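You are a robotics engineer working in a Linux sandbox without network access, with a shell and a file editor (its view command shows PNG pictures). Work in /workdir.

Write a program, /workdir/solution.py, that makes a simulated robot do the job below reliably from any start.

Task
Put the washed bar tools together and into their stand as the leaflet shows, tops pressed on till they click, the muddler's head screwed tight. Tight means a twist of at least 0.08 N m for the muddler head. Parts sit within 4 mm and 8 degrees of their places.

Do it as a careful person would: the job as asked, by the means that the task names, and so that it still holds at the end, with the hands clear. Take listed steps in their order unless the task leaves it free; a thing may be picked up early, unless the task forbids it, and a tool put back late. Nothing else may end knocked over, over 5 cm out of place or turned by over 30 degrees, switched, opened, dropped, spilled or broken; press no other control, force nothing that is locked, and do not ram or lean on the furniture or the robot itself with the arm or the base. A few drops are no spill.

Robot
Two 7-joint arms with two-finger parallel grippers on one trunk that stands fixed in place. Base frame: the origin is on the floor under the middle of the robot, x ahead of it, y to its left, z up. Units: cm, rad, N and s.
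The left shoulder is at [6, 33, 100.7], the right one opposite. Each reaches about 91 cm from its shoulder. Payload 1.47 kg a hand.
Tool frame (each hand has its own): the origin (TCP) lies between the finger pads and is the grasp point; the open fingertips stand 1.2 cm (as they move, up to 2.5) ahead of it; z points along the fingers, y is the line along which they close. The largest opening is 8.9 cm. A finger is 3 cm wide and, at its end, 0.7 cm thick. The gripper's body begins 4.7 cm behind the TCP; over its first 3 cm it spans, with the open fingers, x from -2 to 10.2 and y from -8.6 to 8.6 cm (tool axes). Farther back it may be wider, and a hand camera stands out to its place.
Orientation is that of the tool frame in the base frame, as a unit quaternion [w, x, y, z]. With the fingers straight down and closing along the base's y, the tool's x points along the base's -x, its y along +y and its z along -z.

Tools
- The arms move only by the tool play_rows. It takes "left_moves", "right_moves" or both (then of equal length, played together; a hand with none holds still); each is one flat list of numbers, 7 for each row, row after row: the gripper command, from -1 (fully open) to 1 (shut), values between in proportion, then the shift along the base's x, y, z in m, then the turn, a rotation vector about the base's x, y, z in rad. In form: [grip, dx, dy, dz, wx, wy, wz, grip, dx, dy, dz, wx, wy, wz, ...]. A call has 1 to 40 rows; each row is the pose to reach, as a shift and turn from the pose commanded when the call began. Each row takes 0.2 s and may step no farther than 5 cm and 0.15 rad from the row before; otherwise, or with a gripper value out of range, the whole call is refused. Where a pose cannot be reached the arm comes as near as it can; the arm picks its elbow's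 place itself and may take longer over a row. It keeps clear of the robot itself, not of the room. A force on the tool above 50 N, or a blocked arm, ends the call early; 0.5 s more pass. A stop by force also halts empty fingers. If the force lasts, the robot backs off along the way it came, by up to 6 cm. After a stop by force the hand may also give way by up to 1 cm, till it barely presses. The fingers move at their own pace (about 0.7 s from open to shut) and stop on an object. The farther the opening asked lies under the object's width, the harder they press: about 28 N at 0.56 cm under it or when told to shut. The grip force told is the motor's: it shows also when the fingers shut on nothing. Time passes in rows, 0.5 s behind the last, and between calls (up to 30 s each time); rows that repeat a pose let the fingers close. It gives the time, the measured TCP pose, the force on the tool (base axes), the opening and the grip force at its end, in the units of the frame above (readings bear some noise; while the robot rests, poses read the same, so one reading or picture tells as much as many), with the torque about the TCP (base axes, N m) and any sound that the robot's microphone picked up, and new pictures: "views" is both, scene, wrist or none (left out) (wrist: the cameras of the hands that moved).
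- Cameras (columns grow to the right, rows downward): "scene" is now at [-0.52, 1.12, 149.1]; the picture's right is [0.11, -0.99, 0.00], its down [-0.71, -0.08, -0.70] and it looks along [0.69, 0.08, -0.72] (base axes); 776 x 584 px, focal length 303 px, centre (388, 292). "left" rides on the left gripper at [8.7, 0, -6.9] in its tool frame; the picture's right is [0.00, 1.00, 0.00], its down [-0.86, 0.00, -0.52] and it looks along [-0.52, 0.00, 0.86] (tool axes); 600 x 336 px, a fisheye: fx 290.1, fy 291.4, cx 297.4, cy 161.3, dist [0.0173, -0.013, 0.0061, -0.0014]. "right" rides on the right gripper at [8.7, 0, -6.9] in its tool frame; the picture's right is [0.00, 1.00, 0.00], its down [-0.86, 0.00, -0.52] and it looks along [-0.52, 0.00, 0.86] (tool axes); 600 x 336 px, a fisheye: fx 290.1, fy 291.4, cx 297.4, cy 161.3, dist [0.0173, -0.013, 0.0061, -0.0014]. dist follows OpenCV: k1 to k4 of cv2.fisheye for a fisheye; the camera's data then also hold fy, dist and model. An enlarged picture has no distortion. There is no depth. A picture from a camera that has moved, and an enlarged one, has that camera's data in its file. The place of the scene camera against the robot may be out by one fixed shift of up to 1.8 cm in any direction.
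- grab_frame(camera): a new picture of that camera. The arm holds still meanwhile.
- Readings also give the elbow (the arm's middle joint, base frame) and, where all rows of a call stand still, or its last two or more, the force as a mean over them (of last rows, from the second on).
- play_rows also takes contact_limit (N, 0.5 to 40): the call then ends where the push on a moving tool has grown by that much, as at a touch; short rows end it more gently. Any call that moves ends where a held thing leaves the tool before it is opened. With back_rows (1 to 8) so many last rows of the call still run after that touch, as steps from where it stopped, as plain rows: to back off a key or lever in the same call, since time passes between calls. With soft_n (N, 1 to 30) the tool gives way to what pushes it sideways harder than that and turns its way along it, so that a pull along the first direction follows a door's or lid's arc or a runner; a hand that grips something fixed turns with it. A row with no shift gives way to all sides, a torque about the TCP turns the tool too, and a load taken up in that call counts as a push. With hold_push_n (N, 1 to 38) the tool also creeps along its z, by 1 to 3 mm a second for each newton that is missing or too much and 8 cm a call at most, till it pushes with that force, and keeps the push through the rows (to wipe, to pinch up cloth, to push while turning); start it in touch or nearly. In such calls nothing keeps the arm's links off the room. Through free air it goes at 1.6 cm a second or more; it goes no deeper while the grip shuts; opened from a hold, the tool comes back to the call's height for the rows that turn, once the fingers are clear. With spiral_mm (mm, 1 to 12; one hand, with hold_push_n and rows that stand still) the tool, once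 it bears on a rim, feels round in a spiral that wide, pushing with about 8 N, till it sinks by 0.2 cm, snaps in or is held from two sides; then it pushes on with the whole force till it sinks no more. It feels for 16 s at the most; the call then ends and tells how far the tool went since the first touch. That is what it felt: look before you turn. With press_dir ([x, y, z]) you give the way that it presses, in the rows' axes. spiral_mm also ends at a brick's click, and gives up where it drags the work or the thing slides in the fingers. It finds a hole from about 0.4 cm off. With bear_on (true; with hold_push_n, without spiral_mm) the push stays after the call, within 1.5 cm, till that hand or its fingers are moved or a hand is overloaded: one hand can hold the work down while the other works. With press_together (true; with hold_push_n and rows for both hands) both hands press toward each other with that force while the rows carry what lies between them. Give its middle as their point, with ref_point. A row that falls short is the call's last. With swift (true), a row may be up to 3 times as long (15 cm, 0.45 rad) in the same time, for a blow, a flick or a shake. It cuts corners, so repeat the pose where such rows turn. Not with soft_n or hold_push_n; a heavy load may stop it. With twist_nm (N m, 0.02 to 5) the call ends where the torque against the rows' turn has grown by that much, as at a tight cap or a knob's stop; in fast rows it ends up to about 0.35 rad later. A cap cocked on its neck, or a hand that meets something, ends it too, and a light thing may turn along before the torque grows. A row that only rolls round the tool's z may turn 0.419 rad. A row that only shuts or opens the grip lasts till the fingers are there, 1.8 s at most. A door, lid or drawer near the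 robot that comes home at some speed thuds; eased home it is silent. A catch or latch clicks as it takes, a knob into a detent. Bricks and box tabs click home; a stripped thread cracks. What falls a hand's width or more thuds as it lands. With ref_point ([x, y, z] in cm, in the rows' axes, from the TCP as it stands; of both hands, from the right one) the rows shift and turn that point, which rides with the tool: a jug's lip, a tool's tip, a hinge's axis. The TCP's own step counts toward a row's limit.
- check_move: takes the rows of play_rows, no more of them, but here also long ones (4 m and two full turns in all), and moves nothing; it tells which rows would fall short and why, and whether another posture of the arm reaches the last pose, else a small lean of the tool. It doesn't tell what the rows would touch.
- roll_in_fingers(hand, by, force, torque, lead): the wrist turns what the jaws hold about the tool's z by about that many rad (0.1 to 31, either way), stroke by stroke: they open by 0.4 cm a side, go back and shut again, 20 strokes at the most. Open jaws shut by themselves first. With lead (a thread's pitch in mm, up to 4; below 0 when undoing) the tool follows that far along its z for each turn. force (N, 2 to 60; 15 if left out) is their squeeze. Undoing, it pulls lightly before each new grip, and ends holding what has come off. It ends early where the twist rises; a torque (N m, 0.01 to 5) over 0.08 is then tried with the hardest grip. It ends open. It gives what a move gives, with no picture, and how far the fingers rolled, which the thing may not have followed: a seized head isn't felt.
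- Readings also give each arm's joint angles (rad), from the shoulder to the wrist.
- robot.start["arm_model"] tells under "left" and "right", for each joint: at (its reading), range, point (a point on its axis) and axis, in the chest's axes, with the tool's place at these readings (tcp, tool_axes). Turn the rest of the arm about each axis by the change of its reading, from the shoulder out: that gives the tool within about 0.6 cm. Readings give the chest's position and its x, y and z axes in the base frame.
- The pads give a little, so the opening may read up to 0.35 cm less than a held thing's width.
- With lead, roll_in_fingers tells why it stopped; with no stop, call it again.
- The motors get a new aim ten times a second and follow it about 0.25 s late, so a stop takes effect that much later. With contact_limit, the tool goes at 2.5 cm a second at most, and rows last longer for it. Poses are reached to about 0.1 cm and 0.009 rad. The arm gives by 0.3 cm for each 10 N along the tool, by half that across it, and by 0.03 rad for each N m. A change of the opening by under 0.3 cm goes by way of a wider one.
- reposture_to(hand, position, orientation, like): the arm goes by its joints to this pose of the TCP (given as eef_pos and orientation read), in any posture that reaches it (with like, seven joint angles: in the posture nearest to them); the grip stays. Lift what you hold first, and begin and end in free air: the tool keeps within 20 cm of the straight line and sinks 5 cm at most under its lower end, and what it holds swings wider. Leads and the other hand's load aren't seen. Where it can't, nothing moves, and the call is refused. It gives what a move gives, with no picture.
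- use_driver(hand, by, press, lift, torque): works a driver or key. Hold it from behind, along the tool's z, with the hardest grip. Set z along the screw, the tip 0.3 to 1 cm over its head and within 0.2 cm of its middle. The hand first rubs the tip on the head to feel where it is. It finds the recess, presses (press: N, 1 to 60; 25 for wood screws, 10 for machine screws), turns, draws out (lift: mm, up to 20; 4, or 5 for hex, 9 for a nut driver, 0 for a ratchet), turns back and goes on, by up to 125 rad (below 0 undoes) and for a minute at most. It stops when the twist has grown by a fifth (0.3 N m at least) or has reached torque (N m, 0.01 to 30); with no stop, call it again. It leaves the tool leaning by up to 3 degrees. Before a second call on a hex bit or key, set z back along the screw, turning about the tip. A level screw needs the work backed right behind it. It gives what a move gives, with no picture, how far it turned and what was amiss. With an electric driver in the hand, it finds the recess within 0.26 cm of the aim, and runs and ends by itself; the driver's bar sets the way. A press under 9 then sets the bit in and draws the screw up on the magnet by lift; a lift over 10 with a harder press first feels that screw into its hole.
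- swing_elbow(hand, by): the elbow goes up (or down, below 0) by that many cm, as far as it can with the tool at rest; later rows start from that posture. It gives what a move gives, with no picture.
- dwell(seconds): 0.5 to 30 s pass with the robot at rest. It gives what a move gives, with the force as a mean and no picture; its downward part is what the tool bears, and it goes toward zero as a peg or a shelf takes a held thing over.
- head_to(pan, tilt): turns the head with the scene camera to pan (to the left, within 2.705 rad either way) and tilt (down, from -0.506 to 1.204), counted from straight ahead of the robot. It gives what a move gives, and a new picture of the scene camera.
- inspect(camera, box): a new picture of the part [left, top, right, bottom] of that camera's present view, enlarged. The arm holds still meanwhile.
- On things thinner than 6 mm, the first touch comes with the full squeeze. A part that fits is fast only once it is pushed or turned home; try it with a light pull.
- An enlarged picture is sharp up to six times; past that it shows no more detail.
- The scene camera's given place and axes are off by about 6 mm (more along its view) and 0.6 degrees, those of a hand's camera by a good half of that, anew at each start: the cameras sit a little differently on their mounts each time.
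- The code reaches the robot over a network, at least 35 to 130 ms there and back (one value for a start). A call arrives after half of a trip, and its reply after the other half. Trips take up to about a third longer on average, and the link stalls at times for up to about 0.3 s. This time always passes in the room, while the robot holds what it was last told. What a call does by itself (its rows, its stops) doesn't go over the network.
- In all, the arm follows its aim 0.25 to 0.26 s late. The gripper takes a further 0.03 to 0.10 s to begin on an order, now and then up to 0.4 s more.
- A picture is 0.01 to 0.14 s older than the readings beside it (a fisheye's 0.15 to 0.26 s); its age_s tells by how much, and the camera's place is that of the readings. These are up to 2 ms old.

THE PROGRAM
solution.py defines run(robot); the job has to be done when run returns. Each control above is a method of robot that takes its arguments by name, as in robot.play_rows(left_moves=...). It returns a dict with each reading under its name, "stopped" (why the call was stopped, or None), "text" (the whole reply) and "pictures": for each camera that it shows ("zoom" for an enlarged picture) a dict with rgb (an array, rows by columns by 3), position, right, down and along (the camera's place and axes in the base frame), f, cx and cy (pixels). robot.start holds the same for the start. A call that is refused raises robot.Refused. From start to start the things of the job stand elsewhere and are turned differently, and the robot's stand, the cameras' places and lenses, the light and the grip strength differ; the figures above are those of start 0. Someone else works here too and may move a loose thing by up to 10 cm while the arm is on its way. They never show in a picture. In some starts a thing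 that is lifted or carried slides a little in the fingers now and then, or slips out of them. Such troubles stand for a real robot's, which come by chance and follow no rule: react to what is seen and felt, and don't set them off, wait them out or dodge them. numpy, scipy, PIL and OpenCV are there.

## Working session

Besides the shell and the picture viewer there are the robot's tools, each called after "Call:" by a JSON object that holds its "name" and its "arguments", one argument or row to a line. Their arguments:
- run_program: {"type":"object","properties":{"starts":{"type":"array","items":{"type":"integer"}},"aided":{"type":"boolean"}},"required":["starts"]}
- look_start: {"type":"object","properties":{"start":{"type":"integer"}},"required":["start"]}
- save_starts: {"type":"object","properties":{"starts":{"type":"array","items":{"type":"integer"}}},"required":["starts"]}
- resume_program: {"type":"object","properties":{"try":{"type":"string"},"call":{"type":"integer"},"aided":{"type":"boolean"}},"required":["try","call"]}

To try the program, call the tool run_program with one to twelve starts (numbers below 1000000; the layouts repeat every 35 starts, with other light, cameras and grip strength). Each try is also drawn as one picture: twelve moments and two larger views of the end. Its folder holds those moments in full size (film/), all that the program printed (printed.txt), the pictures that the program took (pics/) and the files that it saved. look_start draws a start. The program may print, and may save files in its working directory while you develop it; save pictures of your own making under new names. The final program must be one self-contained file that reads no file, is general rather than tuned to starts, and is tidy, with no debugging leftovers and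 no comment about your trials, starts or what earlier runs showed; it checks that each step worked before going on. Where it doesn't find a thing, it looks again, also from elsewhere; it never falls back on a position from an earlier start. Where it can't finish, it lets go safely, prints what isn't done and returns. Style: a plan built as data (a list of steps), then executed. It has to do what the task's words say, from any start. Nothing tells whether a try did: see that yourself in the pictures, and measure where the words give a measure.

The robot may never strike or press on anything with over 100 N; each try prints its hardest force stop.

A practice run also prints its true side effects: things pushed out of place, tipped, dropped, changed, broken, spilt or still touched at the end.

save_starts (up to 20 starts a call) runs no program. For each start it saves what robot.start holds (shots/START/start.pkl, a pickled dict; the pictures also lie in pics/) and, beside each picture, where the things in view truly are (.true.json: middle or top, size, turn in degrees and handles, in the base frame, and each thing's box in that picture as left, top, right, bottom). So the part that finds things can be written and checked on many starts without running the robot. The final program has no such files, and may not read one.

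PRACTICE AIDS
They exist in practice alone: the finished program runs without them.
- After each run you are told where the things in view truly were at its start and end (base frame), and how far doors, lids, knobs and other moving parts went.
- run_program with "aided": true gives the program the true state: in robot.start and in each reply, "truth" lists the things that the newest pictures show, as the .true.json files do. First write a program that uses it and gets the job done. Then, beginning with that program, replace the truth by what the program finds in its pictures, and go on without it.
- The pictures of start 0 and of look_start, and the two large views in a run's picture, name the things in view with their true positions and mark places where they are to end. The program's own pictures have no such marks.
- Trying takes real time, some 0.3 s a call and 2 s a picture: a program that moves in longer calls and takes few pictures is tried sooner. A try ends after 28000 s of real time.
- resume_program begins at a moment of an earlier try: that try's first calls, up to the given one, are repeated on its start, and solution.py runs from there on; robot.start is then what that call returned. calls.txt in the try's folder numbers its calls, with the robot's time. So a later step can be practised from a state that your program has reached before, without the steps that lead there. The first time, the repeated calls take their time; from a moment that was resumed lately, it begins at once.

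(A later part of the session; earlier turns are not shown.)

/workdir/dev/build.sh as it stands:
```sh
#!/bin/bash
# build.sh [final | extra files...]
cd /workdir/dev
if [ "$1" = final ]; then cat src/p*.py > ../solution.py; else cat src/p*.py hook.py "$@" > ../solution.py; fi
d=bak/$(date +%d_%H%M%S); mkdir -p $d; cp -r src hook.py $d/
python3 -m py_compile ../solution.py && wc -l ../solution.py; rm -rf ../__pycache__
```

View /tmp/a.png

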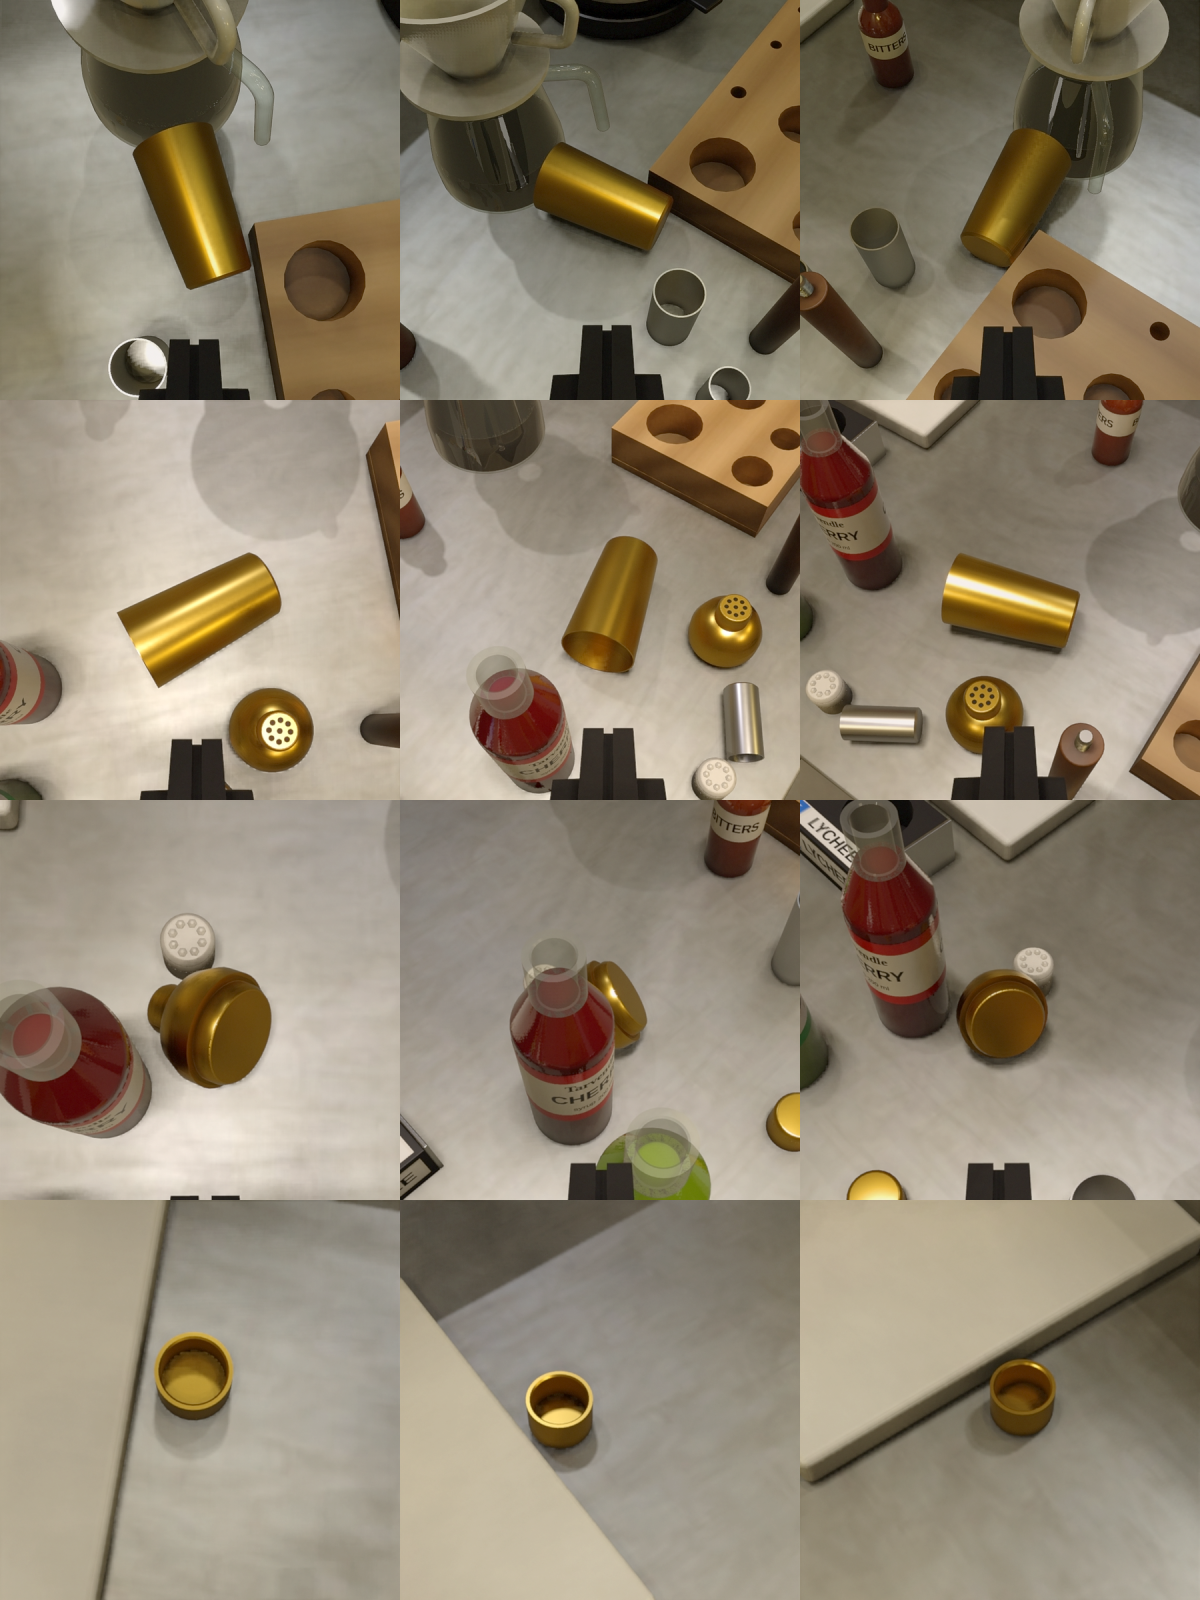

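```bash
cd /workdir/dev; cat > case.py <<'E'
SEED = 100
_T = (0, 0, 0, 25)
CASES = [(('stirrer 2', 'julep', 'stirrer 1'), {'stirrer 2': 1, 'julep': 1}, _T),
         (('reamer', 'handle', 'bottle', 'pourer'), dict(reamer=1, bottle=1, pourer=1), _T),
         (('handle', 'head', 'large thimble'), {'handle': 1, 'head': 1, 'large thimble': 1}, _T),
         (('small thimble', 'pick 1', 'pick 2'), {'small thimble': 1, 'pick 1': 1, 'pick 2': 1}, _T),
         (('body', 'top', 'cap'), dict(body=1, top=1, cap=1), _T)]
E
rm -rf /tmp/var; ./build.sh inject.py case.py
```

```text
2562 ../solution.py
```

Call:
{"name": "run_program", "arguments": {
  "starts": [9,10,11,12,13,14,15,16,17,18],
  "aided": true
}}

```text
start 9: the program ran to its end; ended at 580 s after 273 calls; force stops 0; side effects: none; picture: runs/017_start9/film.png
truly, at the start (base frame, cm): brass shaker body middle [66.5, 37.6, 84.9], turned -174.0 degrees; bitters bottle middle [67.1, 28.2, 84.8], turned -100.0 degrees; wooden muddler handle middle [60.7, 21.3, 86.9], turned -103.0 degrees; large thimble measure middle [53.4, 2.3, 83.3], turned -19.0 degrees; small thimble measure middle [59.8, -29.3, 82.7], turned -90.0 degrees; brass stirrer middle [65.3, -12.2, 89.9], turned -88.0 degrees; brass stirrer middle [65.6, -19.2, 89.9], turned -88.0 degrees; cocktail pick middle [59.9, -12.5, 85.1], turned -88.0 degrees; cocktail pick middle [54.5, -12.8, 85.1], turned -88.0 degrees; cocktail pick middle [60.1, -19.5, 85.1], turned -88.0 degrees; cocktail pick middle [54.7, -19.8, 85.1], turned -88.0 degrees; julep strainer middle [71.5, -15.5, 87.6], turned -88.0 degrees; lemon reamer middle [71.2, -29.7, 86.3], turned 92.0 degrees; brass strainer top middle [51.5, 25.6, 82.5], turned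 81.0 degrees; brass shaker cap middle [50.1, 38.4, 81.0], turned -66.0 degrees; muddler head middle [52.8, 14.6, 81.3], turned 123.0 degrees
truly, at the end (base frame, cm): brass shaker body middle [66.5, 37.6, 84.9], turned -174.0 degrees; bitters bottle middle [67.1, 28.2, 84.8], turned -100.0 degrees; wooden muddler handle middle [60.7, 21.3, 86.9], turned -103.0 degrees; large thimble measure middle [53.4, 2.3, 83.3], turned -19.0 degrees; small thimble measure middle [60.4, 9.8, 83.5], turned 145.0 degrees; brass stirrer middle [65.3, -12.2, 89.9], turned -88.0 degrees; brass stirrer middle [65.6, -19.2, 89.9], turned -88.0 degrees; cocktail pick middle [59.9, -12.5, 85.1], turned -88.0 degrees; cocktail pick middle [52.4, -8.6, 80.4], turned -69.0 degrees; cocktail pick middle [60.1, -19.5, 85.1], turned -88.0 degrees; cocktail pick middle [56.3, 3.7, 80.4], turned 0.0 degrees; julep strainer middle [71.5, -15.5, 87.6], turned -88.0 degrees; lemon reamer middle [71.2, -29.7, 86.3], turned 92.0 degrees; brass strainer top middle [51.5, 25.6, 82.5], turned 81.0 degrees; brass shaker cap middle [50.1, 38.4, 81.0], turned -66.0 degrees; muddler head middle [52.8, 14.6, 81.3], turned 123.0 degrees
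#67 the small thimble left the fingers
#161 the pick 1 left the fingers
#176 no grip on the pick 1 keeps clear of the other things
#187 no longer in place: pick 1
#218 the pick 2 left the fingers
#233 no grip on the pick 2 keeps clear of the other things
#245 no grip on the pick 1 keeps clear of the other things
#247 no grip on the pick 2 keeps clear of the other things
#259 no grip on the pick 1 keeps clear of the other things
#261 no grip on the pick 2 keeps clear of the other things
#273 not done: put pick 1, put pick 2

start 10: the program ran to its end; ended at 556 s after 290 calls; force stops 0; side effects: none; picture: runs/017_start10/film.png
truly, at the start (base frame, cm): brass shaker body middle [73.7, 31.8, 84.9], turned -89.0 degrees; bitters bottle middle [72.2, 24.7, 84.8], turned -87.0 degrees; wooden muddler handle middle [62.9, 21.9, 86.9], turned -71.0 degrees; large thimble measure middle [63.8, -29.8, 83.3], turned -3.0 degrees; small thimble measure middle [55.6, -5.8, 82.7], turned -137.0 degrees; brass stirrer middle [72.2, -14.0, 89.9], turned -90.0 degrees; brass stirrer middle [72.2, -21.0, 89.9], turned -90.0 degrees; cocktail pick middle [66.7, -14.1, 85.1], turned -90.0 degrees; cocktail pick middle [61.3, -14.1, 85.1], turned -90.0 degrees; cocktail pick middle [66.7, -21.1, 85.1], turned -90.0 degrees; cocktail pick middle [61.3, -21.1, 85.1], turned -90.0 degrees; julep strainer middle [78.2, -17.5, 87.6], turned -90.0 degrees; lemon reamer middle [56.5, -27.8, 86.3], turned -118.0 degrees; brass strainer top middle [56.1, 24.4, 82.5], turned 89.0 degrees; brass shaker cap middle [59.5, 0.6, 81.0], turned -106.0 degrees; muddler head middle [55.0, 10.2, 81.3], turned -61.0 degrees
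truly, at the end (base frame, cm): brass shaker body middle [73.7, 31.8, 84.9], turned -89.0 degrees; bitters bottle middle [71.2, 6.8, 85.6], turned -144.0 degrees; wooden muddler handle middle [71.2, 0.5, 87.7], turned -131.0 degrees; large thimble measure middle [63.8, -29.8, 83.3], turned -3.0 degrees; small thimble measure middle [55.6, -5.8, 82.7], turned -137.0 degrees; brass stirrer middle [72.2, -14.0, 89.9], turned -90.0 degrees; brass stirrer middle [72.2, -21.0, 89.9], turned -90.0 degrees; cocktail pick middle [66.7, -14.1, 85.1], turned -90.0 degrees; cocktail pick middle [61.3, -14.1, 85.1], turned -90.0 degrees; cocktail pick middle [66.7, -21.1, 85.1], turned -90.0 degrees; cocktail pick middle [61.3, -21.1, 85.1], turned -90.0 degrees; julep strainer middle [78.2, -17.5, 87.6], turned -90.0 degrees; lemon reamer middle [71.1, -5.4, 87.1], turned -116.0 degrees; brass strainer top middle [56.1, 24.4, 82.5], turned 89.0 degrees; brass shaker cap middle [59.5, 0.6, 81.0], turned -106.0 degrees; muddler head middle [55.0, 10.2, 81.3], turned -61.0 degrees
#67 the reamer left the fingers
#139 the bottle left the fingers
#199 the pourer left the fingers
#290 all done

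start 11: the program ran to its end; ended at 146 s after 84 calls; force stops 0; side effects: none; picture: runs/017_start11/film.png
truly, at the start (base frame, cm): brass shaker body middle [72.1, 41.3, 84.9], turned 13.0 degrees; bitters bottle middle [53.1, 24.1, 84.8], turned 48.0 degrees; wooden muddler handle middle [69.9, 31.6, 86.9], turned -93.0 degrees; large thimble measure middle [53.1, 14.1, 83.3], turned -120.0 degrees; small thimble measure middle [48.1, -0.3, 82.7], turned -114.0 degrees; brass stirrer middle [67.2, -9.0, 89.9], turned -90.0 degrees; brass stirrer middle [67.2, -16.0, 89.9], turned -90.0 degrees; cocktail pick middle [61.7, -9.1, 85.1], turned -90.0 degrees; cocktail pick middle [56.3, -9.1, 85.1], turned -90.0 degrees; cocktail pick middle [61.7, -16.1, 85.1], turned -90.0 degrees; cocktail pick middle [56.3, -16.1, 85.1], turned -90.0 degrees; julep strainer middle [73.2, -12.5, 87.6], turned -90.0 degrees; lemon reamer middle [57.4, -24.1, 86.3], turned -146.0 degrees; brass strainer top middle [58.8, 39.1, 82.5], turned -109.0 degrees; brass shaker cap middle [51.6, 30.9, 81.0], turned -165.0 degrees; muddler head middle [52.5, 6.2, 81.3], turned -177.0 degrees
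truly, at the end (base frame, cm): brass shaker body middle [72.1, 41.3, 84.9], turned 13.0 degrees; bitters bottle middle [53.1, 24.1, 84.8], turned 48.0 degrees; wooden muddler handle middle [69.9, 31.6, 86.9], turned -93.0 degrees; large thimble measure middle [53.1, 14.1, 83.3], turned -120.0 degrees; small thimble measure middle [48.1, -0.3, 82.7], turned -114.0 degrees; brass stirrer middle [67.2, -9.0, 89.9], turned -90.0 degrees; brass stirrer middle [80.7, -4.0, 86.0], turned 104.0 degrees; cocktail pick middle [61.7, -9.1, 85.1], turned -90.0 degrees; cocktail pick middle [56.3, -9.1, 85.1], turned -90.0 degrees; cocktail pick middle [61.7, -16.1, 85.1], turned -90.0 degrees; cocktail pick middle [56.3, -16.1, 85.1], turned -90.0 degrees; julep strainer middle [73.2, -12.5, 87.6], turned -90.0 degrees; lemon reamer middle [57.4, -24.1, 86.3], turned -146.0 degrees; brass strainer top middle [58.8, 39.1, 82.5], turned -109.0 degrees; brass shaker cap middle [51.6, 30.9, 81.0], turned -165.0 degrees; muddler head middle [52.5, 6.2, 81.3], turned -177.0 degrees
#69 the stirrer 2 left the fingers
     ^^^^^^^^^^^^^^^^^^^^^^^^^^^^^^^^^^^^^^^^^^^^^^^^^^^^^^^^^^^^^^^
  File "solution.py", line 1702, in stopovers
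    yield from [seat] * (not self.world.collides(thing, seat.pose) and norm(seat.pose.p - thing.pose.p) > 1)
               ~~~~~~~^~~~~~~~~~~~~~~~~~~~~~~~~~~~~~~~~~~~~~~~~~~~~~~~~~~~~~~~~~~~~~~~~~~~~~~~~~~~~~~~~~~~~~
TypeError: can't multiply sequence by non-int of type 'numpy.bool'

start 12: the program ran to its end; ended at 693 s after 341 calls; force stops 0; side effects: none; picture: runs/017_start12/film.png
truly, at the start (base frame, cm): brass shaker body middle [73.6, 29.0, 84.9], turned -29.0 degrees; bitters bottle middle [74.6, 38.9, 84.8], turned 79.0 degrees; wooden muddler handle middle [65.2, 20.9, 86.9], turned -81.0 degrees; large thimble measure middle [59.2, 9.7, 83.3], turned 4.0 degrees; small thimble measure middle [59.7, -4.5, 82.7], turned 58.0 degrees; brass stirrer middle [70.7, -17.1, 89.9], turned -94.0 degrees; brass stirrer middle [70.3, -24.1, 89.9], turned -94.0 degrees; cocktail pick middle [65.3, -16.8, 85.1], turned -94.0 degrees; cocktail pick middle [59.9, -16.5, 85.1], turned -94.0 degrees; cocktail pick middle [64.8, -23.8, 85.1], turned -94.0 degrees; cocktail pick middle [59.4, -23.4, 85.1], turned -94.0 degrees; julep strainer middle [76.5, -20.9, 87.6], turned -94.0 degrees; lemon reamer middle [55.2, 1.5, 86.3], turned -158.0 degrees; brass strainer top middle [63.5, 28.8, 82.5], turned -79.0 degrees; brass shaker cap middle [55.8, 22.3, 81.0], turned -85.0 degrees; muddler head middle [73.1, 21.5, 81.3], turned 172.0 degrees
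truly, at the end (base frame, cm): brass shaker body middle [73.6, 29.0, 84.9], turned -29.0 degrees; bitters bottle middle [74.6, 38.9, 84.8], turned 79.0 degrees; wooden muddler handle middle [65.2, 20.9, 86.9], turned -81.0 degrees; large thimble measure middle [59.2, 9.7, 83.3], turned 4.0 degrees; small thimble measure middle [59.7, -4.5, 82.7], turned 58.0 degrees; brass stirrer middle [77.1, 0.0, 90.1], turned -90.0 degrees; brass stirrer middle [72.1, -17.3, 84.2], turned -70.0 degrees; cocktail pick middle [65.3, -16.8, 85.1], turned -94.0 degrees; cocktail pick middle [59.9, -16.5, 85.1], turned -94.0 degrees; cocktail pick middle [64.8, -23.8, 85.1], turned -94.0 degrees; cocktail pick middle [59.4, -23.4, 85.1], turned -94.0 degrees; julep strainer middle [82.6, -2.9, 81.7], turned -108.0 degrees; lemon reamer middle [55.2, 1.5, 86.3], turned -158.0 degrees; brass strainer top middle [63.5, 28.8, 82.5], turned -79.0 degrees; brass shaker cap middle [55.8, 22.3, 81.0], turned -85.0 degrees; muddler head middle [73.1, 21.5, 81.3], turned 172.0 degrees
#68 the stirrer 2 left the fingers
#83 no grip on the stirrer 2 keeps clear of the other things
#103 the julep left the fingers
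     ^^^^^^^^^^^^^^^^^^^^^^^^^^^^^^^^^^^^^^^^^^^^^^^^^^^^^^^^^^^^^^^
  File "solution.py", line 1702, in stopovers
    yield from [seat] * (not self.world.collides(thing, seat.pose) and norm(seat.pose.p - thing.pose.p) > 1)
               ~~~~~~~^~~~~~~~~~~~~~~~~~~~~~~~~~~~~~~~~~~~~~~~~~~~~~~~~~~~~~~~~~~~~~~~~~~~~~~~~~~~~~~~~~~~~~
TypeError: can't multiply sequence by non-int of type 'numpy.bool'

start 13: the program ran to its end; ended at 962 s after 481 calls; force stops 0; side effects: bt strainer on the floor; picture: runs/017_start13/film.png
truly, at the start (base frame, cm): brass shaker body middle [57.1, 14.8, 84.9], turned 5.0 degrees; bitters bottle middle [56.6, -8.5, 84.8], turned 89.0 degrees; wooden muddler handle middle [70.5, 15.8, 86.9], turned -83.0 degrees; large thimble measure middle [57.3, 6.6, 83.3], turned 171.0 degrees; small thimble measure middle [69.4, -39.0, 82.7], turned -20.0 degrees; brass stirrer middle [72.1, -24.9, 89.9], turned -89.0 degrees; brass stirrer middle [72.2, -31.9, 89.9], turned -89.0 degrees; cocktail pick middle [66.6, -25.1, 85.1], turned -89.0 degrees; cocktail pick middle [61.2, -25.3, 85.1], turned -89.0 degrees; cocktail pick middle [66.8, -32.1, 85.1], turned -89.0 degrees; cocktail pick middle [61.4, -32.3, 85.1], turned -89.0 degrees; julep strainer middle [78.2, -28.3, 87.6], turned -89.0 degrees; lemon reamer middle [56.9, -17.9, 86.3], turned -84.0 degrees; brass strainer top middle [56.4, 27.8, 82.5], turned 21.0 degrees; brass shaker cap middle [76.3, 16.6, 81.0], turned 26.0 degrees; muddler head middle [54.4, -1.9, 81.3], turned -152.0 degrees
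truly, at the end (base frame, cm): brass shaker body middle [74.7, 4.0, 85.7], turned -68.0 degrees; bitters bottle middle [56.6, -8.5, 84.8], turned 89.0 degrees; wooden muddler handle middle [70.5, 15.8, 86.9], turned -83.0 degrees; large thimble measure middle [57.3, 6.6, 83.3], turned 171.0 degrees; small thimble measure middle [69.4, -39.0, 82.7], turned -20.0 degrees; brass stirrer middle [72.1, -24.9, 89.9], turned -89.0 degrees; brass stirrer middle [72.2, -31.9, 89.9], turned -89.0 degrees; cocktail pick middle [66.6, -25.1, 85.1], turned -89.0 degrees; cocktail pick middle [61.2, -25.3, 85.1], turned -89.0 degrees; cocktail pick middle [66.8, -32.1, 85.1], turned -89.0 degrees; cocktail pick middle [61.4, -32.3, 85.1], turned -89.0 degrees; julep strainer middle [78.2, -28.3, 87.6], turned -89.0 degrees; lemon reamer middle [56.9, -17.9, 86.3], turned -84.0 degrees; brass strainer top middle [32.8, 13.8, 2.5], turned -37.0 degrees; brass shaker cap middle [76.3, 16.6, 81.0], turned 26.0 degrees; muddler head middle [54.4, -1.9, 81.3], turned -152.0 degrees
#66 the body left the fingers
#156 the top left the fingers
#481 not done: press_on top, press_on cap

start 14: the program ran to its end; ended at 1123 s after 533 calls; force stops 0; side effects: none; picture: runs/017_start14/film.png
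truly, at the start (base frame, cm): brass shaker body middle [73.1, 39.3, 84.9], turned -69.0 degrees; bitters bottle middle [65.9, 24.3, 84.8], turned 81.0 degrees; wooden muddler handle middle [52.0, 22.9, 86.9], turned -52.0 degrees; large thimble measure middle [48.5, -1.8, 83.3], turned 172.0 degrees; small thimble measure middle [42.4, -0.8, 82.7], turned -5.0 degrees; brass stirrer middle [62.2, -14.0, 89.9], turned -90.0 degrees; brass stirrer middle [62.2, -21.0, 89.9], turned -90.0 degrees; cocktail pick middle [56.7, -14.1, 85.1], turned -90.0 degrees; cocktail pick middle [51.3, -14.1, 85.1], turned -90.0 degrees; cocktail pick middle [56.7, -21.1, 85.1], turned -90.0 degrees; cocktail pick middle [51.3, -21.1, 85.1], turned -90.0 degrees; julep strainer middle [68.2, -17.5, 87.6], turned -90.0 degrees; lemon reamer middle [52.2, -27.7, 86.3], turned 80.0 degrees; brass strainer top middle [56.4, 37.6, 82.5], turned 177.0 degrees; brass shaker cap middle [47.0, 5.2, 81.0], turned 0.0 degrees; muddler head middle [45.0, 24.0, 81.3], turned -156.0 degrees
truly, at the end (base frame, cm): brass shaker body middle [73.1, 39.3, 84.9], turned -69.0 degrees; bitters bottle middle [65.9, 24.3, 84.8], turned 81.0 degrees; wooden muddler handle middle [52.0, 22.9, 86.9], turned -52.0 degrees; large thimble measure middle [46.4, -32.3, 83.3], turned 93.0 degrees; small thimble measure middle [55.3, 9.8, 83.5], turned -125.0 degrees; brass stirrer middle [62.2, -14.0, 89.9], turned -90.0 degrees; brass stirrer middle [62.2, -21.0, 89.9], turned -90.0 degrees; cocktail pick middle [56.7, -14.1, 85.1], turned -90.0 degrees; cocktail pick middle [47.8, -10.6, 80.4], turned -91.0 degrees; cocktail pick middle [56.7, -21.1, 85.1], turned -90.0 degrees; cocktail pick middle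 [55.2, 1.3, 85.3], turned 106.0 degrees; julep strainer middle [68.2, -17.5, 87.6], turned -90.0 degrees; lemon reamer middle [52.2, -27.7, 86.3], turned 80.0 degrees; brass strainer top middle [56.4, 37.6, 82.5], turned 177.0 degrees; brass shaker cap middle [46.4, 31.8, 81.0], turned -44.0 degrees; muddler head middle [45.0, 24.0, 81.3], turned -156.0 degrees
#67 the small thimble left the fingers
#205 the pick 1 left the fingers
#222 no grip on the pick 1 keeps clear of the other things
#239 the pick 2 left the fingers
#271 there is no clear way on with the pick 2
#271 there is no clear way on with the pick 2
#306 there is no clear way on with the pick 2
#306 there is no clear way on with the pick 2
#341 there is no clear way on with the pick 2
#341 there is no clear way on with the pick 2
#376 there is no clear way on with the pick 2
#376 there is no clear way on with the pick 2
#411 there is no clear way on with the pick 2
#411 there is no clear way on with the pick 2
#441 no grip on the pick 1 keeps clear of the other things
#458 there is no clear way on with the pick 2
#458 there is no clear way on with the pick 2
#521 no grip on the pick 1 keeps clear of the other things
#533 not done: put pick 1

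start 15: the program ran to its end; ended at 1666 s after 736 calls; force stops 0; side effects: none; picture: runs/017_start15/film.png
truly, at the start (base frame, cm): brass shaker body middle [58.0, 26.2, 84.9], turned -92.0 degrees; bitters bottle middle [66.5, 37.8, 84.8], turned -111.0 degrees; wooden muddler handle middle [51.0, 23.2, 86.9], turned -89.0 degrees; large thimble measure middle [42.3, -4.2, 83.3], turned -92.0 degrees; small thimble measure middle [39.5, 14.4, 82.7], turned 56.0 degrees; brass stirrer middle [55.7, -13.2, 89.9], turned -96.0 degrees; brass stirrer middle [55.1, -20.2, 89.9], turned -96.0 degrees; cocktail pick middle [50.3, -12.8, 85.1], turned -96.0 degrees; cocktail pick middle [44.9, -12.3, 85.1], turned -96.0 degrees; cocktail pick middle [49.6, -19.8, 85.1], turned -96.0 degrees; cocktail pick middle [44.2, -19.2, 85.1], turned -96.0 degrees; julep strainer middle [61.4, -17.3, 87.6], turned -96.0 degrees; lemon reamer middle [58.6, -27.5, 86.3], turned 127.0 degrees; brass strainer top middle [55.6, 35.9, 82.5], turned -53.0 degrees; brass shaker cap middle [40.3, 26.4, 81.0], turned -122.0 degrees; muddler head middle [48.1, 35.9, 81.3], turned -168.0 degrees
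truly, at the end (base frame, cm): brass shaker body middle [58.1, 26.3, 84.9], turned -93.0 degrees; bitters bottle middle [66.5, 37.8, 84.8], turned -111.0 degrees; wooden muddler handle middle [54.4, 21.0, 83.7], turned 117.0 degrees; large thimble measure middle [50.9, 14.9, 84.1], turned -170.0 degrees; small thimble measure middle [39.5, 14.4, 82.7], turned 56.0 degrees; brass stirrer middle [55.7, -13.2, 89.9], turned -96.0 degrees; brass stirrer middle [55.1, -20.2, 89.9], turned -96.0 degrees; cocktail pick middle [50.3, -12.8, 85.1], turned -96.0 degrees; cocktail pick middle [44.9, -12.3, 85.1], turned -96.0 degrees; cocktail pick middle [49.6, -19.8, 85.1], turned -96.0 degrees; cocktail pick middle [44.2, -19.2, 85.1], turned -96.0 degrees; julep strainer middle [61.4, -17.3, 87.6], turned -96.0 degrees; lemon reamer middle [58.6, -27.5, 86.3], turned 127.0 degrees; brass strainer top middle [55.6, 35.9, 82.5], turned -53.0 degrees; brass shaker cap middle [40.3, 26.4, 81.0], turned -122.0 degrees; muddler head middle [48.1, 35.9, 81.3], turned -168.0 degrees
#67 the handle left the fingers
#116 no longer in place: handle
#161 the handle is not where it was
#208 no longer in place: handle
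#253 the handle is not where it was
#300 no longer in place: handle
#353 the large thimble left the fingers
#389 the large thimble is the other way round
#468 no longer in place: handle
#519 no longer in place: handle
#736 not done: put handle, put head, screw head

start 16: the program ran to its end; ended at 795 s after 361 calls; force stops 0; side effects: none; picture: runs/017_start16/film.png
truly, at the start (base frame, cm): brass shaker body middle [67.9, 31.0, 84.9], turned 33.0 degrees; bitters bottle middle [63.6, 21.0, 84.8], turned -170.0 degrees; wooden muddler handle middle [56.4, 21.4, 86.9], turned -122.0 degrees; large thimble measure middle [48.3, 1.5, 83.3], turned 179.0 degrees; small thimble measure middle [47.3, -14.2, 82.7], turned -84.0 degrees; brass stirrer middle [59.9, -22.1, 89.9], turned -83.0 degrees; brass stirrer middle [60.7, -29.1, 89.9], turned -83.0 degrees; cocktail pick middle [54.4, -22.9, 85.1], turned -83.0 degrees; cocktail pick middle [49.1, -23.6, 85.1], turned -83.0 degrees; cocktail pick middle [55.3, -29.8, 85.1], turned -83.0 degrees; cocktail pick middle [50.0, -30.5, 85.1], turned -83.0 degrees; julep strainer middle [66.2, -24.8, 87.6], turned -83.0 degrees; lemon reamer middle [47.9, -7.1, 86.3], turned 40.0 degrees; brass strainer top middle [57.7, 28.7, 82.5], turned 7.0 degrees; brass shaker cap middle [45.1, 7.0, 81.0], turned -16.0 degrees; muddler head middle [49.0, 20.1, 81.3], turned -86.0 degrees
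truly, at the end (base frame, cm): brass shaker body middle [67.9, 31.0, 84.9], turned 33.0 degrees; bitters bottle middle [61.2, 1.8, 85.6], turned 113.0 degrees; wooden muddler handle middle [61.3, -4.7, 87.7], turned -173.0 degrees; large thimble measure middle [48.3, 1.5, 83.3], turned 179.0 degrees; small thimble measure middle [47.3, -14.2, 82.7], turned -84.0 degrees; brass stirrer middle [59.9, -22.1, 89.9], turned -83.0 degrees; brass stirrer middle [60.7, -29.1, 89.9], turned -83.0 degrees; cocktail pick middle [54.4, -22.9, 85.1], turned -83.0 degrees; cocktail pick middle [49.1, -23.6, 85.1], turned -83.0 degrees; cocktail pick middle [55.3, -29.8, 85.1], turned -83.0 degrees; cocktail pick middle [49.9, -30.5, 85.1], turned -83.0 degrees; julep strainer middle [66.2, -24.8, 87.6], turned -83.0 degrees; lemon reamer middle [61.2, -10.3, 87.1], turned -49.0 degrees; brass strainer top middle [57.7, 28.7, 82.5], turned 7.0 degrees; brass shaker cap middle [45.1, 7.0, 81.0], turned -16.0 degrees; muddler head middle [48.7, 20.3, 81.3], turned -82.0 degrees
#67 the reamer left the fingers
#180 the bottle left the fingers
#205 no longer in place: head
#256 the pourer left the fingers
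#287 the pourer left the fingers
     ^^^^^^^^^^^^^^^^^^^^^^^^^^^^^^^^^^^^^^^^^^^^^^^^^^^^^^^^^^^^^^^
  File "solution.py", line 1702, in stopovers
    yield from [seat] * (not self.world.collides(thing, seat.pose) and norm(seat.pose.p - thing.pose.p) > 1)
               ~~~~~~~^~~~~~~~~~~~~~~~~~~~~~~~~~~~~~~~~~~~~~~~~~~~~~~~~~~~~~~~~~~~~~~~~~~~~~~~~~~~~~~~~~~~~~
TypeError: can't multiply sequence by non-int of type 'numpy.bool'

start 17: the program ran to its end; ended at 702 s after 369 calls; force stops 0; side effects: bt strainer on the floor; picture: runs/017_start17/film.png
truly, at the start (base frame, cm): brass shaker body middle [70.5, 21.7, 84.9], turned -98.0 degrees; bitters bottle middle [58.5, 11.4, 84.8], turned -102.0 degrees; wooden muddler handle middle [52.5, 12.2, 86.9], turned -111.0 degrees; large thimble measure middle [48.8, 6.8, 83.3], turned -20.0 degrees; small thimble measure middle [42.7, -14.1, 82.7], turned -174.0 degrees; brass stirrer middle [57.2, -29.0, 89.9], turned -90.0 degrees; brass stirrer middle [57.2, -36.0, 89.9], turned -90.0 degrees; cocktail pick middle [51.7, -29.1, 85.1], turned -90.0 degrees; cocktail pick middle [46.3, -29.1, 85.1], turned -90.0 degrees; cocktail pick middle [51.7, -36.1, 85.1], turned -90.0 degrees; cocktail pick middle [46.3, -36.1, 85.1], turned -90.0 degrees; julep strainer middle [63.2, -32.5, 87.6], turned -90.0 degrees; lemon reamer middle [58.7, -43.0, 86.3], turned 9.0 degrees; brass strainer top middle [44.9, 16.0, 82.5], turned -50.0 degrees; brass shaker cap middle [42.9, 6.6, 81.0], turned -96.0 degrees; muddler head middle [43.3, -20.4, 81.3], turned -102.0 degrees
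truly, at the end (base frame, cm): brass shaker body middle [59.5, -1.0, 85.7], turned -119.0 degrees; bitters bottle middle [58.5, 11.4, 84.8], turned -102.0 degrees; wooden muddler handle middle [52.5, 12.2, 86.9], turned -111.0 degrees; large thimble measure middle [48.8, 6.8, 83.3], turned -20.0 degrees; small thimble measure middle [42.7, -14.1, 82.7], turned -174.0 degrees; brass stirrer middle [57.2, -29.0, 89.9], turned -90.0 degrees; brass stirrer middle [57.2, -36.0, 89.9], turned -90.0 degrees; cocktail pick middle [51.7, -29.1, 85.1], turned -90.0 degrees; cocktail pick middle [46.3, -29.1, 85.1], turned -90.0 degrees; cocktail pick middle [51.7, -36.1, 85.1], turned -90.0 degrees; cocktail pick middle [46.3, -36.1, 85.1], turned -90.0 degrees; julep strainer middle [63.2, -32.5, 87.6], turned -90.0 degrees; lemon reamer middle [58.7, -43.0, 86.3], turned 9.0 degrees; brass strainer top middle [31.0, -3.9, 2.5], turned -116.0 degrees; brass shaker cap middle [42.7, 6.0, 81.0], turned -94.0 degrees; muddler head middle [43.3, -20.4, 81.3], turned -102.0 degrees
#67 the body left the fingers
#97 the top left the fingers
#369 not done: press_on top, press_on cap

start 18: the program ran to its end; ended at 986 s after 561 calls; force stops 0; side effects: none; picture: runs/017_start18/film.png
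truly, at the start (base frame, cm): brass shaker body middle [70.2, 24.5, 84.9], turned 128.0 degrees; bitters bottle middle [51.3, 25.8, 84.8], turned -118.0 degrees; wooden muddler handle middle [61.4, 12.9, 86.9], turned -74.0 degrees; large thimble measure middle [51.3, -13.2, 83.3], turned 14.0 degrees; small thimble measure middle [49.0, -7.3, 82.7], turned -117.0 degrees; brass stirrer middle [65.7, -26.8, 89.9], turned -88.0 degrees; brass stirrer middle [66.0, -33.8, 89.9], turned -88.0 degrees; cocktail pick middle [60.2, -27.1, 85.1], turned -88.0 degrees; cocktail pick middle [54.8, -27.4, 85.1], turned -88.0 degrees; cocktail pick middle [60.5, -34.1, 85.1], turned -88.0 degrees; cocktail pick middle [55.1, -34.3, 85.1], turned -88.0 degrees; julep strainer middle [71.9, -30.0, 87.6], turned -88.0 degrees; lemon reamer middle [53.7, -42.8, 86.3], turned -75.0 degrees; brass strainer top middle [53.1, 17.0, 82.5], turned -62.0 degrees; brass shaker cap middle [67.4, 11.9, 81.0], turned 96.0 degrees; muddler head middle [52.8, 5.1, 81.3], turned 100.0 degrees
truly, at the end (base frame, cm): brass shaker body middle [70.2, 24.5, 84.9], turned 128.0 degrees; bitters bottle middle [51.3, 25.8, 84.8], turned -118.0 degrees; wooden muddler handle middle [66.2, -14.6, 87.7], turned -99.0 degrees; large thimble measure middle [61.1, -0.1, 84.1], turned -62.0 degrees; small thimble measure middle [48.9, -7.3, 82.7], turned -117.0 degrees; brass stirrer middle [65.7, -26.8, 89.9], turned -88.0 degrees; brass stirrer middle [66.0, -33.8, 89.9], turned -88.0 degrees; cocktail pick middle [60.2, -27.1, 85.1], turned -88.0 degrees; cocktail pick middle [54.8, -27.4, 85.1], turned -88.0 degrees; cocktail pick middle [60.5, -34.1, 85.1], turned -88.0 degrees; cocktail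 pick middle [55.1, -34.3, 85.1], turned -88.0 degrees; julep strainer middle [71.9, -30.0, 87.6], turned -88.0 degrees; lemon reamer middle [53.7, -42.8, 86.3], turned -75.0 degrees; brass strainer top middle [53.1, 17.0, 82.5], turned -62.0 degrees; brass shaker cap middle [67.4, 11.9, 81.0], turned 96.0 degrees; muddler head middle [66.2, -14.6, 94.7], turned -168.0 degrees
#66 the handle left the fingers
#131 the head left the fingers
#298 the head does not go in
#298 there is no clear way on with the head
#335 the head is the other way round
#392 the large thimble left the fingers
#425 no longer in place: kettle
#561 all done
```

```bash
cd /workdir/runs; grep -h -A2 'DROP top' 017_start1[37]/trace.txt | cut -c1-200; for s in 9 14; do echo "--- $s"; grep '^#' 017_start$s/trace.txt | grep -v 'transfer .* NONE' | grep -v play_rows | cut -c1-190 | head -58; done
```

```text
#155 t302 DROP top 17 tip 25 [56.79 22.22 94.73] tilt 24.7 yaw -14
#156 t305    play_rows left {} ['heard: thud, thud, thud']  [57.89, 19.59, 100.92] F [0.3, -0.1, -0.4] T [-0.01, -0.01, -0.01] g 0.0
#156 t305 PRINT the top left the fingers
--
#96 t186 DROP top 12 tip 0 [45.16 12.10 92.45] tilt 0.1 yaw -2
#97 t189    play_rows left {} ['heard: thud, thud']  [45.0, 12.16, 99.16] F [-0.1, -0.2, -0.5] T [-0.01, -0.01, -0.02] g 0.01
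#97 t189 PRINT the top left the fingers
--- 9
#0 t0 CASE 3 ('small thimble', 'pick 1', 'pick 2') {'small thimble': 1, 'pick 1': 1, 'pick 2': 1}
#51 t65 identify [] (141s)
#51 t65 survey 
#51 t65 ===== put small thimble
#51 t65 transfer small thimble right p30 h4 r1.6 o4.4 -> right p30 h38 r1.6 o4.4 (2s)
#58 t108 confirm small thimble [59.82 -29.33 80.00] tilt 0.0 yaw 0 score 0.91 TRUE d[ 0.02 -0.03  0.  ] yaw 0.0 {'tilt': 0} stand [66.19  6.76] (5s)
#63 t114 close_on small thimble gap 2.63 of 2.60 F[1.1 0.  0.6] (2s)
#66 t124 DROP small thimble 23 tip 25 [57.91 -17.15 95.05] tilt 25.1 yaw 15
#67 t127 PRINT the small thimble left the fingers
#82 t151 fit_fallen small thimble at [ 56.1 -17.8  82.5] views 3: [56.53 -16.37 85.13] tilt 90.3 yaw 14 score 0.77 (5s)
#82 t151 hunt small thimble [56.53 -16.37 85.13] tilt 90.3 yaw 14 TRUE d[ 0.   -0.01  0.01] yaw 14.0 {'tilt': 90} (43s)
#82 t151 ===== put small thimble
#82 t151 rescue small thimble [56.53 -16.37 85.13] tilt 90.3 yaw 14 left p8 h14 r1.1 o3.8 -> left p82 h7 r1.5 o4.4 m0.4 w2.60 [51.19 -26.24 80.00] tilt 0.0 yaw 0 (18s)
#89 t183 confirm small thimble [56.56 -16.41 85.13] tilt 90.3 yaw 14 score 0.78 TRUE d[ 0.03 -0.05  0.01] yaw 14.0 {'tilt': 90} stand [66.19  6.76] (5s)
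#94 t189 close_on small thimble gap 2.56 of 2.60 F[ 0.3 -0.1 -0.7] (3s)
#100 t203 in hand small thimble [51.20 -26.35 82.22] tilt 1.9 yaw -173 moved [ 0.07 -0.16 -0.27] score 0.82 n2 TRUE d[ 0.04  0.02 -0.18] yaw 206.0 {'tilt': 1}
#107 t210 lower small thimble True short -0.22 off [-0.09 -0.05] (4s)
#111 t214 confirm small thimble [51.06 -26.27 80.00] tilt 0.0 yaw -173 score 0.93 TRUE d[-0.04 -0.07  0.  ] yaw 206.0 {'tilt': 0} stand [66.19  6.76] (4s)
#115 t226 ===== put small thimble
#115 t226 transfer small thimble right p30 h8 r1.6 o4.4 -> right p30 h38 r1.6 o4.4 (0s)
#122 t239 confirm small thimble [51.04 -26.22 80.00] tilt 0.0 yaw -173 score 0.92 TRUE d[-0.06 -0.02  0.  ] yaw 206.0 {'tilt': 0} stand [66.19  6.76] (4s)
#127 t245 close_on small thimble gap 2.55 of 2.60 F[0.4 0.9 0.4] (2s)
#133 t271 in hand small thimble [60.50 9.97 86.49] tilt 1.4 yaw -143 moved [0.1  0.13 0.  ] score 0.75 n2 TRUE d[-0.01 -0.   -0.01] yaw 235.0 {'tilt': 0}
#137 t280 lower small thimble True short 0.02 off [0.02 0.08] (11s)
#141 t284 confirm small thimble [60.42 9.87 80.80] tilt 0.1 yaw -143 score 0.92 TRUE d[0.02 0.07 0.  ] yaw 235.0 {'tilt': 0} stand [66.19  6.81] (3s)
#145 t290 ===== put pick 1
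#145 t290 transfer pick 1 right p34 h22 r1.6 o3.0 -> right p33 h35 r1.6 o3.0 (0s)
#152 t303 confirm pick 1 [54.52 -12.69 80.60] tilt 1.2 yaw 2 score 0.81 TRUE d[-0.06  0.04 -0.  ] yaw 2.0 {'tilt': 2} stand [66.19  6.76] (4s)
#158 t310 close_on pick 1 gap 1.18 of 1.18 F[-0.2  0.2  0.1] (2s)
#160 t316 DROP pick 1 6 tip 0 [56.14 -7.12 86.92] tilt 0.9 yaw 7
#161 t319 PRINT the pick 1 left the fingers
#176 t345 fit_fallen pick 1 at [50.6 -8.5 82.5] views 3: [56.54 -7.03 80.19] tilt 87.0 yaw 21 score 0.80 (13s)
#176 t345 hunt pick 1 [56.54 -7.03 80.19] tilt 87.0 yaw 21 TRUE d[-0.07 -0.02  0.03] yaw 21.0 {'tilt': 87} (52s)
#176 t345 ===== put pick 1
#176 t345 rescue pick 1 [56.54 -7.03 80.19] tilt 87.0 yaw 21 NONE (7s)
#176 t345 rescue pick 1 [56.54 -7.03 80.19] tilt 87.0 yaw 21 NONE (8s)
#176 t345 PRINT no grip on the pick 1 keeps clear of the other things
#178 t345 ===== put pick 2
#178 t345 transfer pick 2 right p34 h14 r1.6 o3.0 -> right p33 h32 r1.6 o3.0 (0s)
#185 t375 confirm pick 2 [54.75 -19.67 80.60] tilt 2.4 yaw 2 score 0.67 TRUE d[-0.07 -0.01 -0.  ] yaw 8.0 {'tilt': 3} stand [66.19  6.76] (3s)
#187 t376 PRINT no longer in place: pick 1
#191 t381 identify [('pick 1', 'None', False)] (2s)
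#202 t404 fit_fallen pick 1 at [50.5 -8.6 82.5] views 3: [56.53 -7.03 80.16] tilt 86.8 yaw 21 score 0.81 (10s)
#202 t404 hunt pick 1 [56.53 -7.03 80.16] tilt 86.8 yaw 21 TRUE d[-0.07 -0.01  0.01] yaw 21.0 {'tilt': 87} (50s)
#202 t404 ===== put pick 2
#202 t404 transfer pick 2 right p35 h13 r1.6 o3.0 -> right p33 h32 r1.6 o3.0 (0s)
#209 t421 confirm pick 2 [54.76 -19.71 80.60] tilt 2.4 yaw 2 score 0.76 TRUE d[-0.07 -0.04 -0.  ] yaw 8.0 {'tilt': 3} stand [66.19  6.76] (3s)
#215 t428 close_on pick 2 gap 1.20 of 1.18 F[0.4 0.3 0.1] (3s)
#217 t437 DROP pick 2 19 tip 0 [59.28 -1.56 86.95] tilt 0.5 yaw 21
#218 t439 PRINT the pick 2 left the fingers
#233 t468 fit_fallen pick 2 at [54.6  3.4 82.5] views 3: [56.25 8.17 80.38] tilt 88.5 yaw -269 score 0.72 (10s)
#233 t468 hunt pick 2 [56.25 8.17 80.38] tilt 88.5 yaw -269 TRUE d[ 0.   -0.02  0.1 ] yaw 90.0 {'tilt': 87} (51s)
#233 t468 ===== put pick 2
#233 t468 rescue pick 2 [56.25 8.17 80.38] tilt 88.5 yaw -269 NONE (14s)
#233 t468 rescue pick 2 [56.25 8.17 80.38] tilt 88.5 yaw -269 NONE (5s)
#233 t468 PRINT no grip on the pick 2 keeps clear of the other things
#245 t504 last_look missing [] (30s)
#245 t504 ===== put pick 1
--- 14
#0 t0 CASE 8 ('small thimble', 'pick 1', 'pick 2') {'small thimble': 1, 'pick 1': 1, 'pick 2': 1}
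#51 t63 identify ['pick 4'] (90s)
#51 t63 survey 
#51 t63 ===== put small thimble
#51 t63 transfer small thimble left p30 h-28 r1.6 o4.4 -> left p30 h-25 r1.6 o4.4 (0s)
#58 t107 confirm small thimble [42.40 -0.72 80.00] tilt 0.0 yaw 0 score 0.76 TRUE d[-0.    0.08  0.  ] yaw 85.0 {'tilt': 0} stand [61.17  6.79] (4s)
#64 t113 close_on small thimble gap 2.58 of 2.60 F[ 0.5 -0.1  0.8] (2s)
#66 t116 DROP small thimble 4 tip 0 [43.17 -0.06 87.06] tilt 0.2 yaw -0
#67 t119 PRINT the small thimble left the fingers
#82 t146 fit_fallen small thimble at [46.7  1.1 82.5] views 3: [45.08 -0.11 81.34] tilt 90.4 yaw -156 score 0.83 (15s)
#82 t146 hunt small thimble [45.08 -0.11 81.34] tilt 90.4 yaw -156 TRUE d[ 0.05 -0.01  0.02] yaw 204.0 {'tilt': 90} (61s)
#82 t146 identify [('pick 4', '[56.57 -20.99 80.60] tilt 1.3 yaw -0', False)] (0s)
#82 t146 ===== put small thimble
#82 t146 rescue small thimble [45.08 -0.11 81.34] tilt 90.4 yaw -156 NONE (10s)
#82 t146 rescue small thimble [45.08 -0.11 81.34] tilt 90.4 yaw -156 left p15 h-68 r1.4 o3.8 -> left p90 h5 r0.5 o4.4 m0.4 w2.60 stand (9s)
#82 t146 transfer cap right p25 h103 r1.3 o4.9 -> right p25 h58 r1.6 o4.9 (1s)
#89 t184 confirm cap [47.18 5.59 80.00] tilt 0.0 yaw 0 score 0.87 TRUE d[-0.12 -0.01  0.05] yaw 91.0 {'tilt': 0} stand [61.17  6.79] (4s)
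#94 t190 close_on cap gap 3.11 of 3.14 F[ 0.6 -0.5 -0.2] (2s)
#100 t210 in hand cap [46.04 31.85 82.39] tilt 1.4 yaw -45 moved [-0.12  0.07  0.04] score 0.76 n20 TRUE d[-0.05  0.13  0.04] yaw 46.0 {'tilt': 0}
#107 t218 lower cap True short 0.06 off [0.15 0.1 ] (3s)
#111 t221 confirm cap [46.32 31.92 80.00] tilt 0.0 yaw -45 score 0.88 TRUE d[-0.08  0.12  0.05] yaw 46.0 {'tilt': 0} stand [61.17  6.79] (4s)
#115 t230 transfer large thimble right p30 h81 r1.6 o5.2 -> right p30 h1 r1.6 o5.2 (0s)
#122 t244 confirm large thimble [48.41 -1.87 80.00] tilt 0.0 yaw 0 score 0.88 TRUE d[-0.09  0.03  0.  ] yaw 262.0 {'tilt': 0} stand [61.17  6.79] (3s)
#127 t249 close_on large thimble gap 3.39 of 3.40 F[0.  0.3 0.2] (2s)
#133 t272 in hand large thimble [45.92 -32.25 82.36] tilt 1.7 yaw -80 moved [-0.22  0.02 -0.04] score 0.78 n20 TRUE d[-0.1   0.09 -0.04] yaw 183.0 {'tilt': 0}
#136 t276 lower large thimble True short -0.01 off [ 0.02 -0.01] (3s)
#140 t279 confirm large thimble [46.39 -32.12 80.00] tilt 0.0 yaw -80 score 0.92 TRUE d[-0.01  0.18  0.  ] yaw 183.0 {'tilt': 0} stand [61.17  6.79] (3s)
#144 t283 identify [('small thimble', 'None', False)] (1s)
#155 t305 fit_fallen small thimble at [45.3  4.3 82.5] views 3: [43.59 3.11 81.30] tilt 90.0 yaw -156 score 0.87 (14s)
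#155 t305 hunt small thimble [43.59 3.11 81.30] tilt 90.0 yaw -156 TRUE d[0.06 0.01 0.  ] yaw 24.0 {'tilt': 90} (52s)
#155 t305 rescue small thimble [43.59 3.11 81.30] tilt 90.0 yaw -156 left p8 h-156 r1.4 o4.4 -> left p82 h5 r1.0 o4.4 m1.3 w2.60 stand (18s)
#162 t339 confirm small thimble [43.51 3.10 81.30] tilt 90.0 yaw -156 score 0.90 TRUE d[-0.03  0.01  0.  ] yaw 24.0 {'tilt': 90} stand [61.17  6.79] (3s)
#167 t344 close_on small thimble gap 2.55 of 2.60 F[-0.1 -0.6 -0.5] (2s)
#173 t355 in hand small thimble [55.32 9.85 86.39] tilt 0.2 yaw -175 moved [-0.06  0.   -0.  ] score 0.92 n2 TRUE d[-0.07  0.04 -0.11] yaw -35.0 {'tilt': 0}
#180 t366 lower small thimble True short -0.10 off [-0.04 -0.02] (14s)
#184 t368 confirm small thimble [55.17 9.78 80.80] tilt 0.3 yaw -175 score 0.90 TRUE d[-0.11 -0.02 -0.  ] yaw -35.0 {'tilt': 0} stand [61.07  6.73] (3s)
#188 t375 ===== put pick 1
#188 t375 transfer pick 1 right p34 h21 r1.6 o3.0 -> right p33 h38 r1.6 o3.0 (0s)
#195 t385 confirm pick 1 [51.28 -13.96 80.60] tilt 1.0 yaw -0 score 0.86 TRUE d[-0.08  0.09 -0.  ] yaw 0.0 {'tilt': 2} stand [61.17  6.79] (4s)
#201 t392 close_on pick 1 gap 1.21 of 1.18 F[-0.1  0.2  0.1] (2s)
#204 t399 DROP pick 1 4 tip 25 [47.86 -10.61 89.10] tilt 24.7 yaw 4
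#205 t401 PRINT the pick 1 left the fingers
#222 t431 fit_fallen pick 1 at [ 46.2 -10.3  82.5] views 3: [43.30 -10.56 80.93] tilt 92.3 yaw -180 score 0.79 (15s)
#222 t431 hunt pick 1 [43.30 -10.56 80.93] tilt 92.3 yaw -180 TRUE d[-0.01  0.    0.35] yaw -1.0 {'tilt': 87} (61s)
#222 t431 ===== put pick 1
#222 t431 rescue pick 1 [43.30 -10.56 80.93] tilt 92.3 yaw -180 NONE (7s)
#222 t431 rescue pick 1 [43.30 -10.56 80.93] tilt 92.3 yaw -180 NONE (6s)
#222 t431 PRINT no grip on the pick 1 keeps clear of the other things
#224 t431 ===== put pick 2
#224 t431 transfer pick 2 right p34 h13 r1.6 o3.0 -> right p33 h35 r1.6 o3.0 (0s)
#231 t462 confirm pick 2 [51.28 -20.95 80.60] tilt 1.0 yaw -0 score 0.93 TRUE d[-0.08  0.09 -0.  ] yaw 0.0 {'tilt': 2} stand [61.17  6.79] (3s)
#236 t468 close_on pick 2 gap 1.19 of 1.18 F[ 0.1 -1.   0.2] (2s)
#238 t473 DROP pick 2 2 tip 0 [51.64 -18.86 86.82] tilt 1.6 yaw 2
#239 t476 PRINT the pick 2 left the fingers
#256 t505 fit_fallen pick 2 at [ 40.8 -21.1  82.5] views 3: [43.94 -25.65 80.17] tilt 86.9 yaw -68 score 0.73 (12s)
#256 t505 hunt pick 2 [43.94 -25.65 80.17] tilt 86.9 yaw -68 TRUE d[ 0.02 -0.    0.02] yaw -65.0 {'tilt': 87} (57s)
#256 t505 ===== put pick 2
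#256 t505 rescue pick 2 [43.94 -25.65 80.17] tilt 86.9 yaw -68 left p5 h-68 r0.6 o3.0 -> left p82 h-18 r1.6 o3.0 m0.4 w1.18 stand (8s)
```

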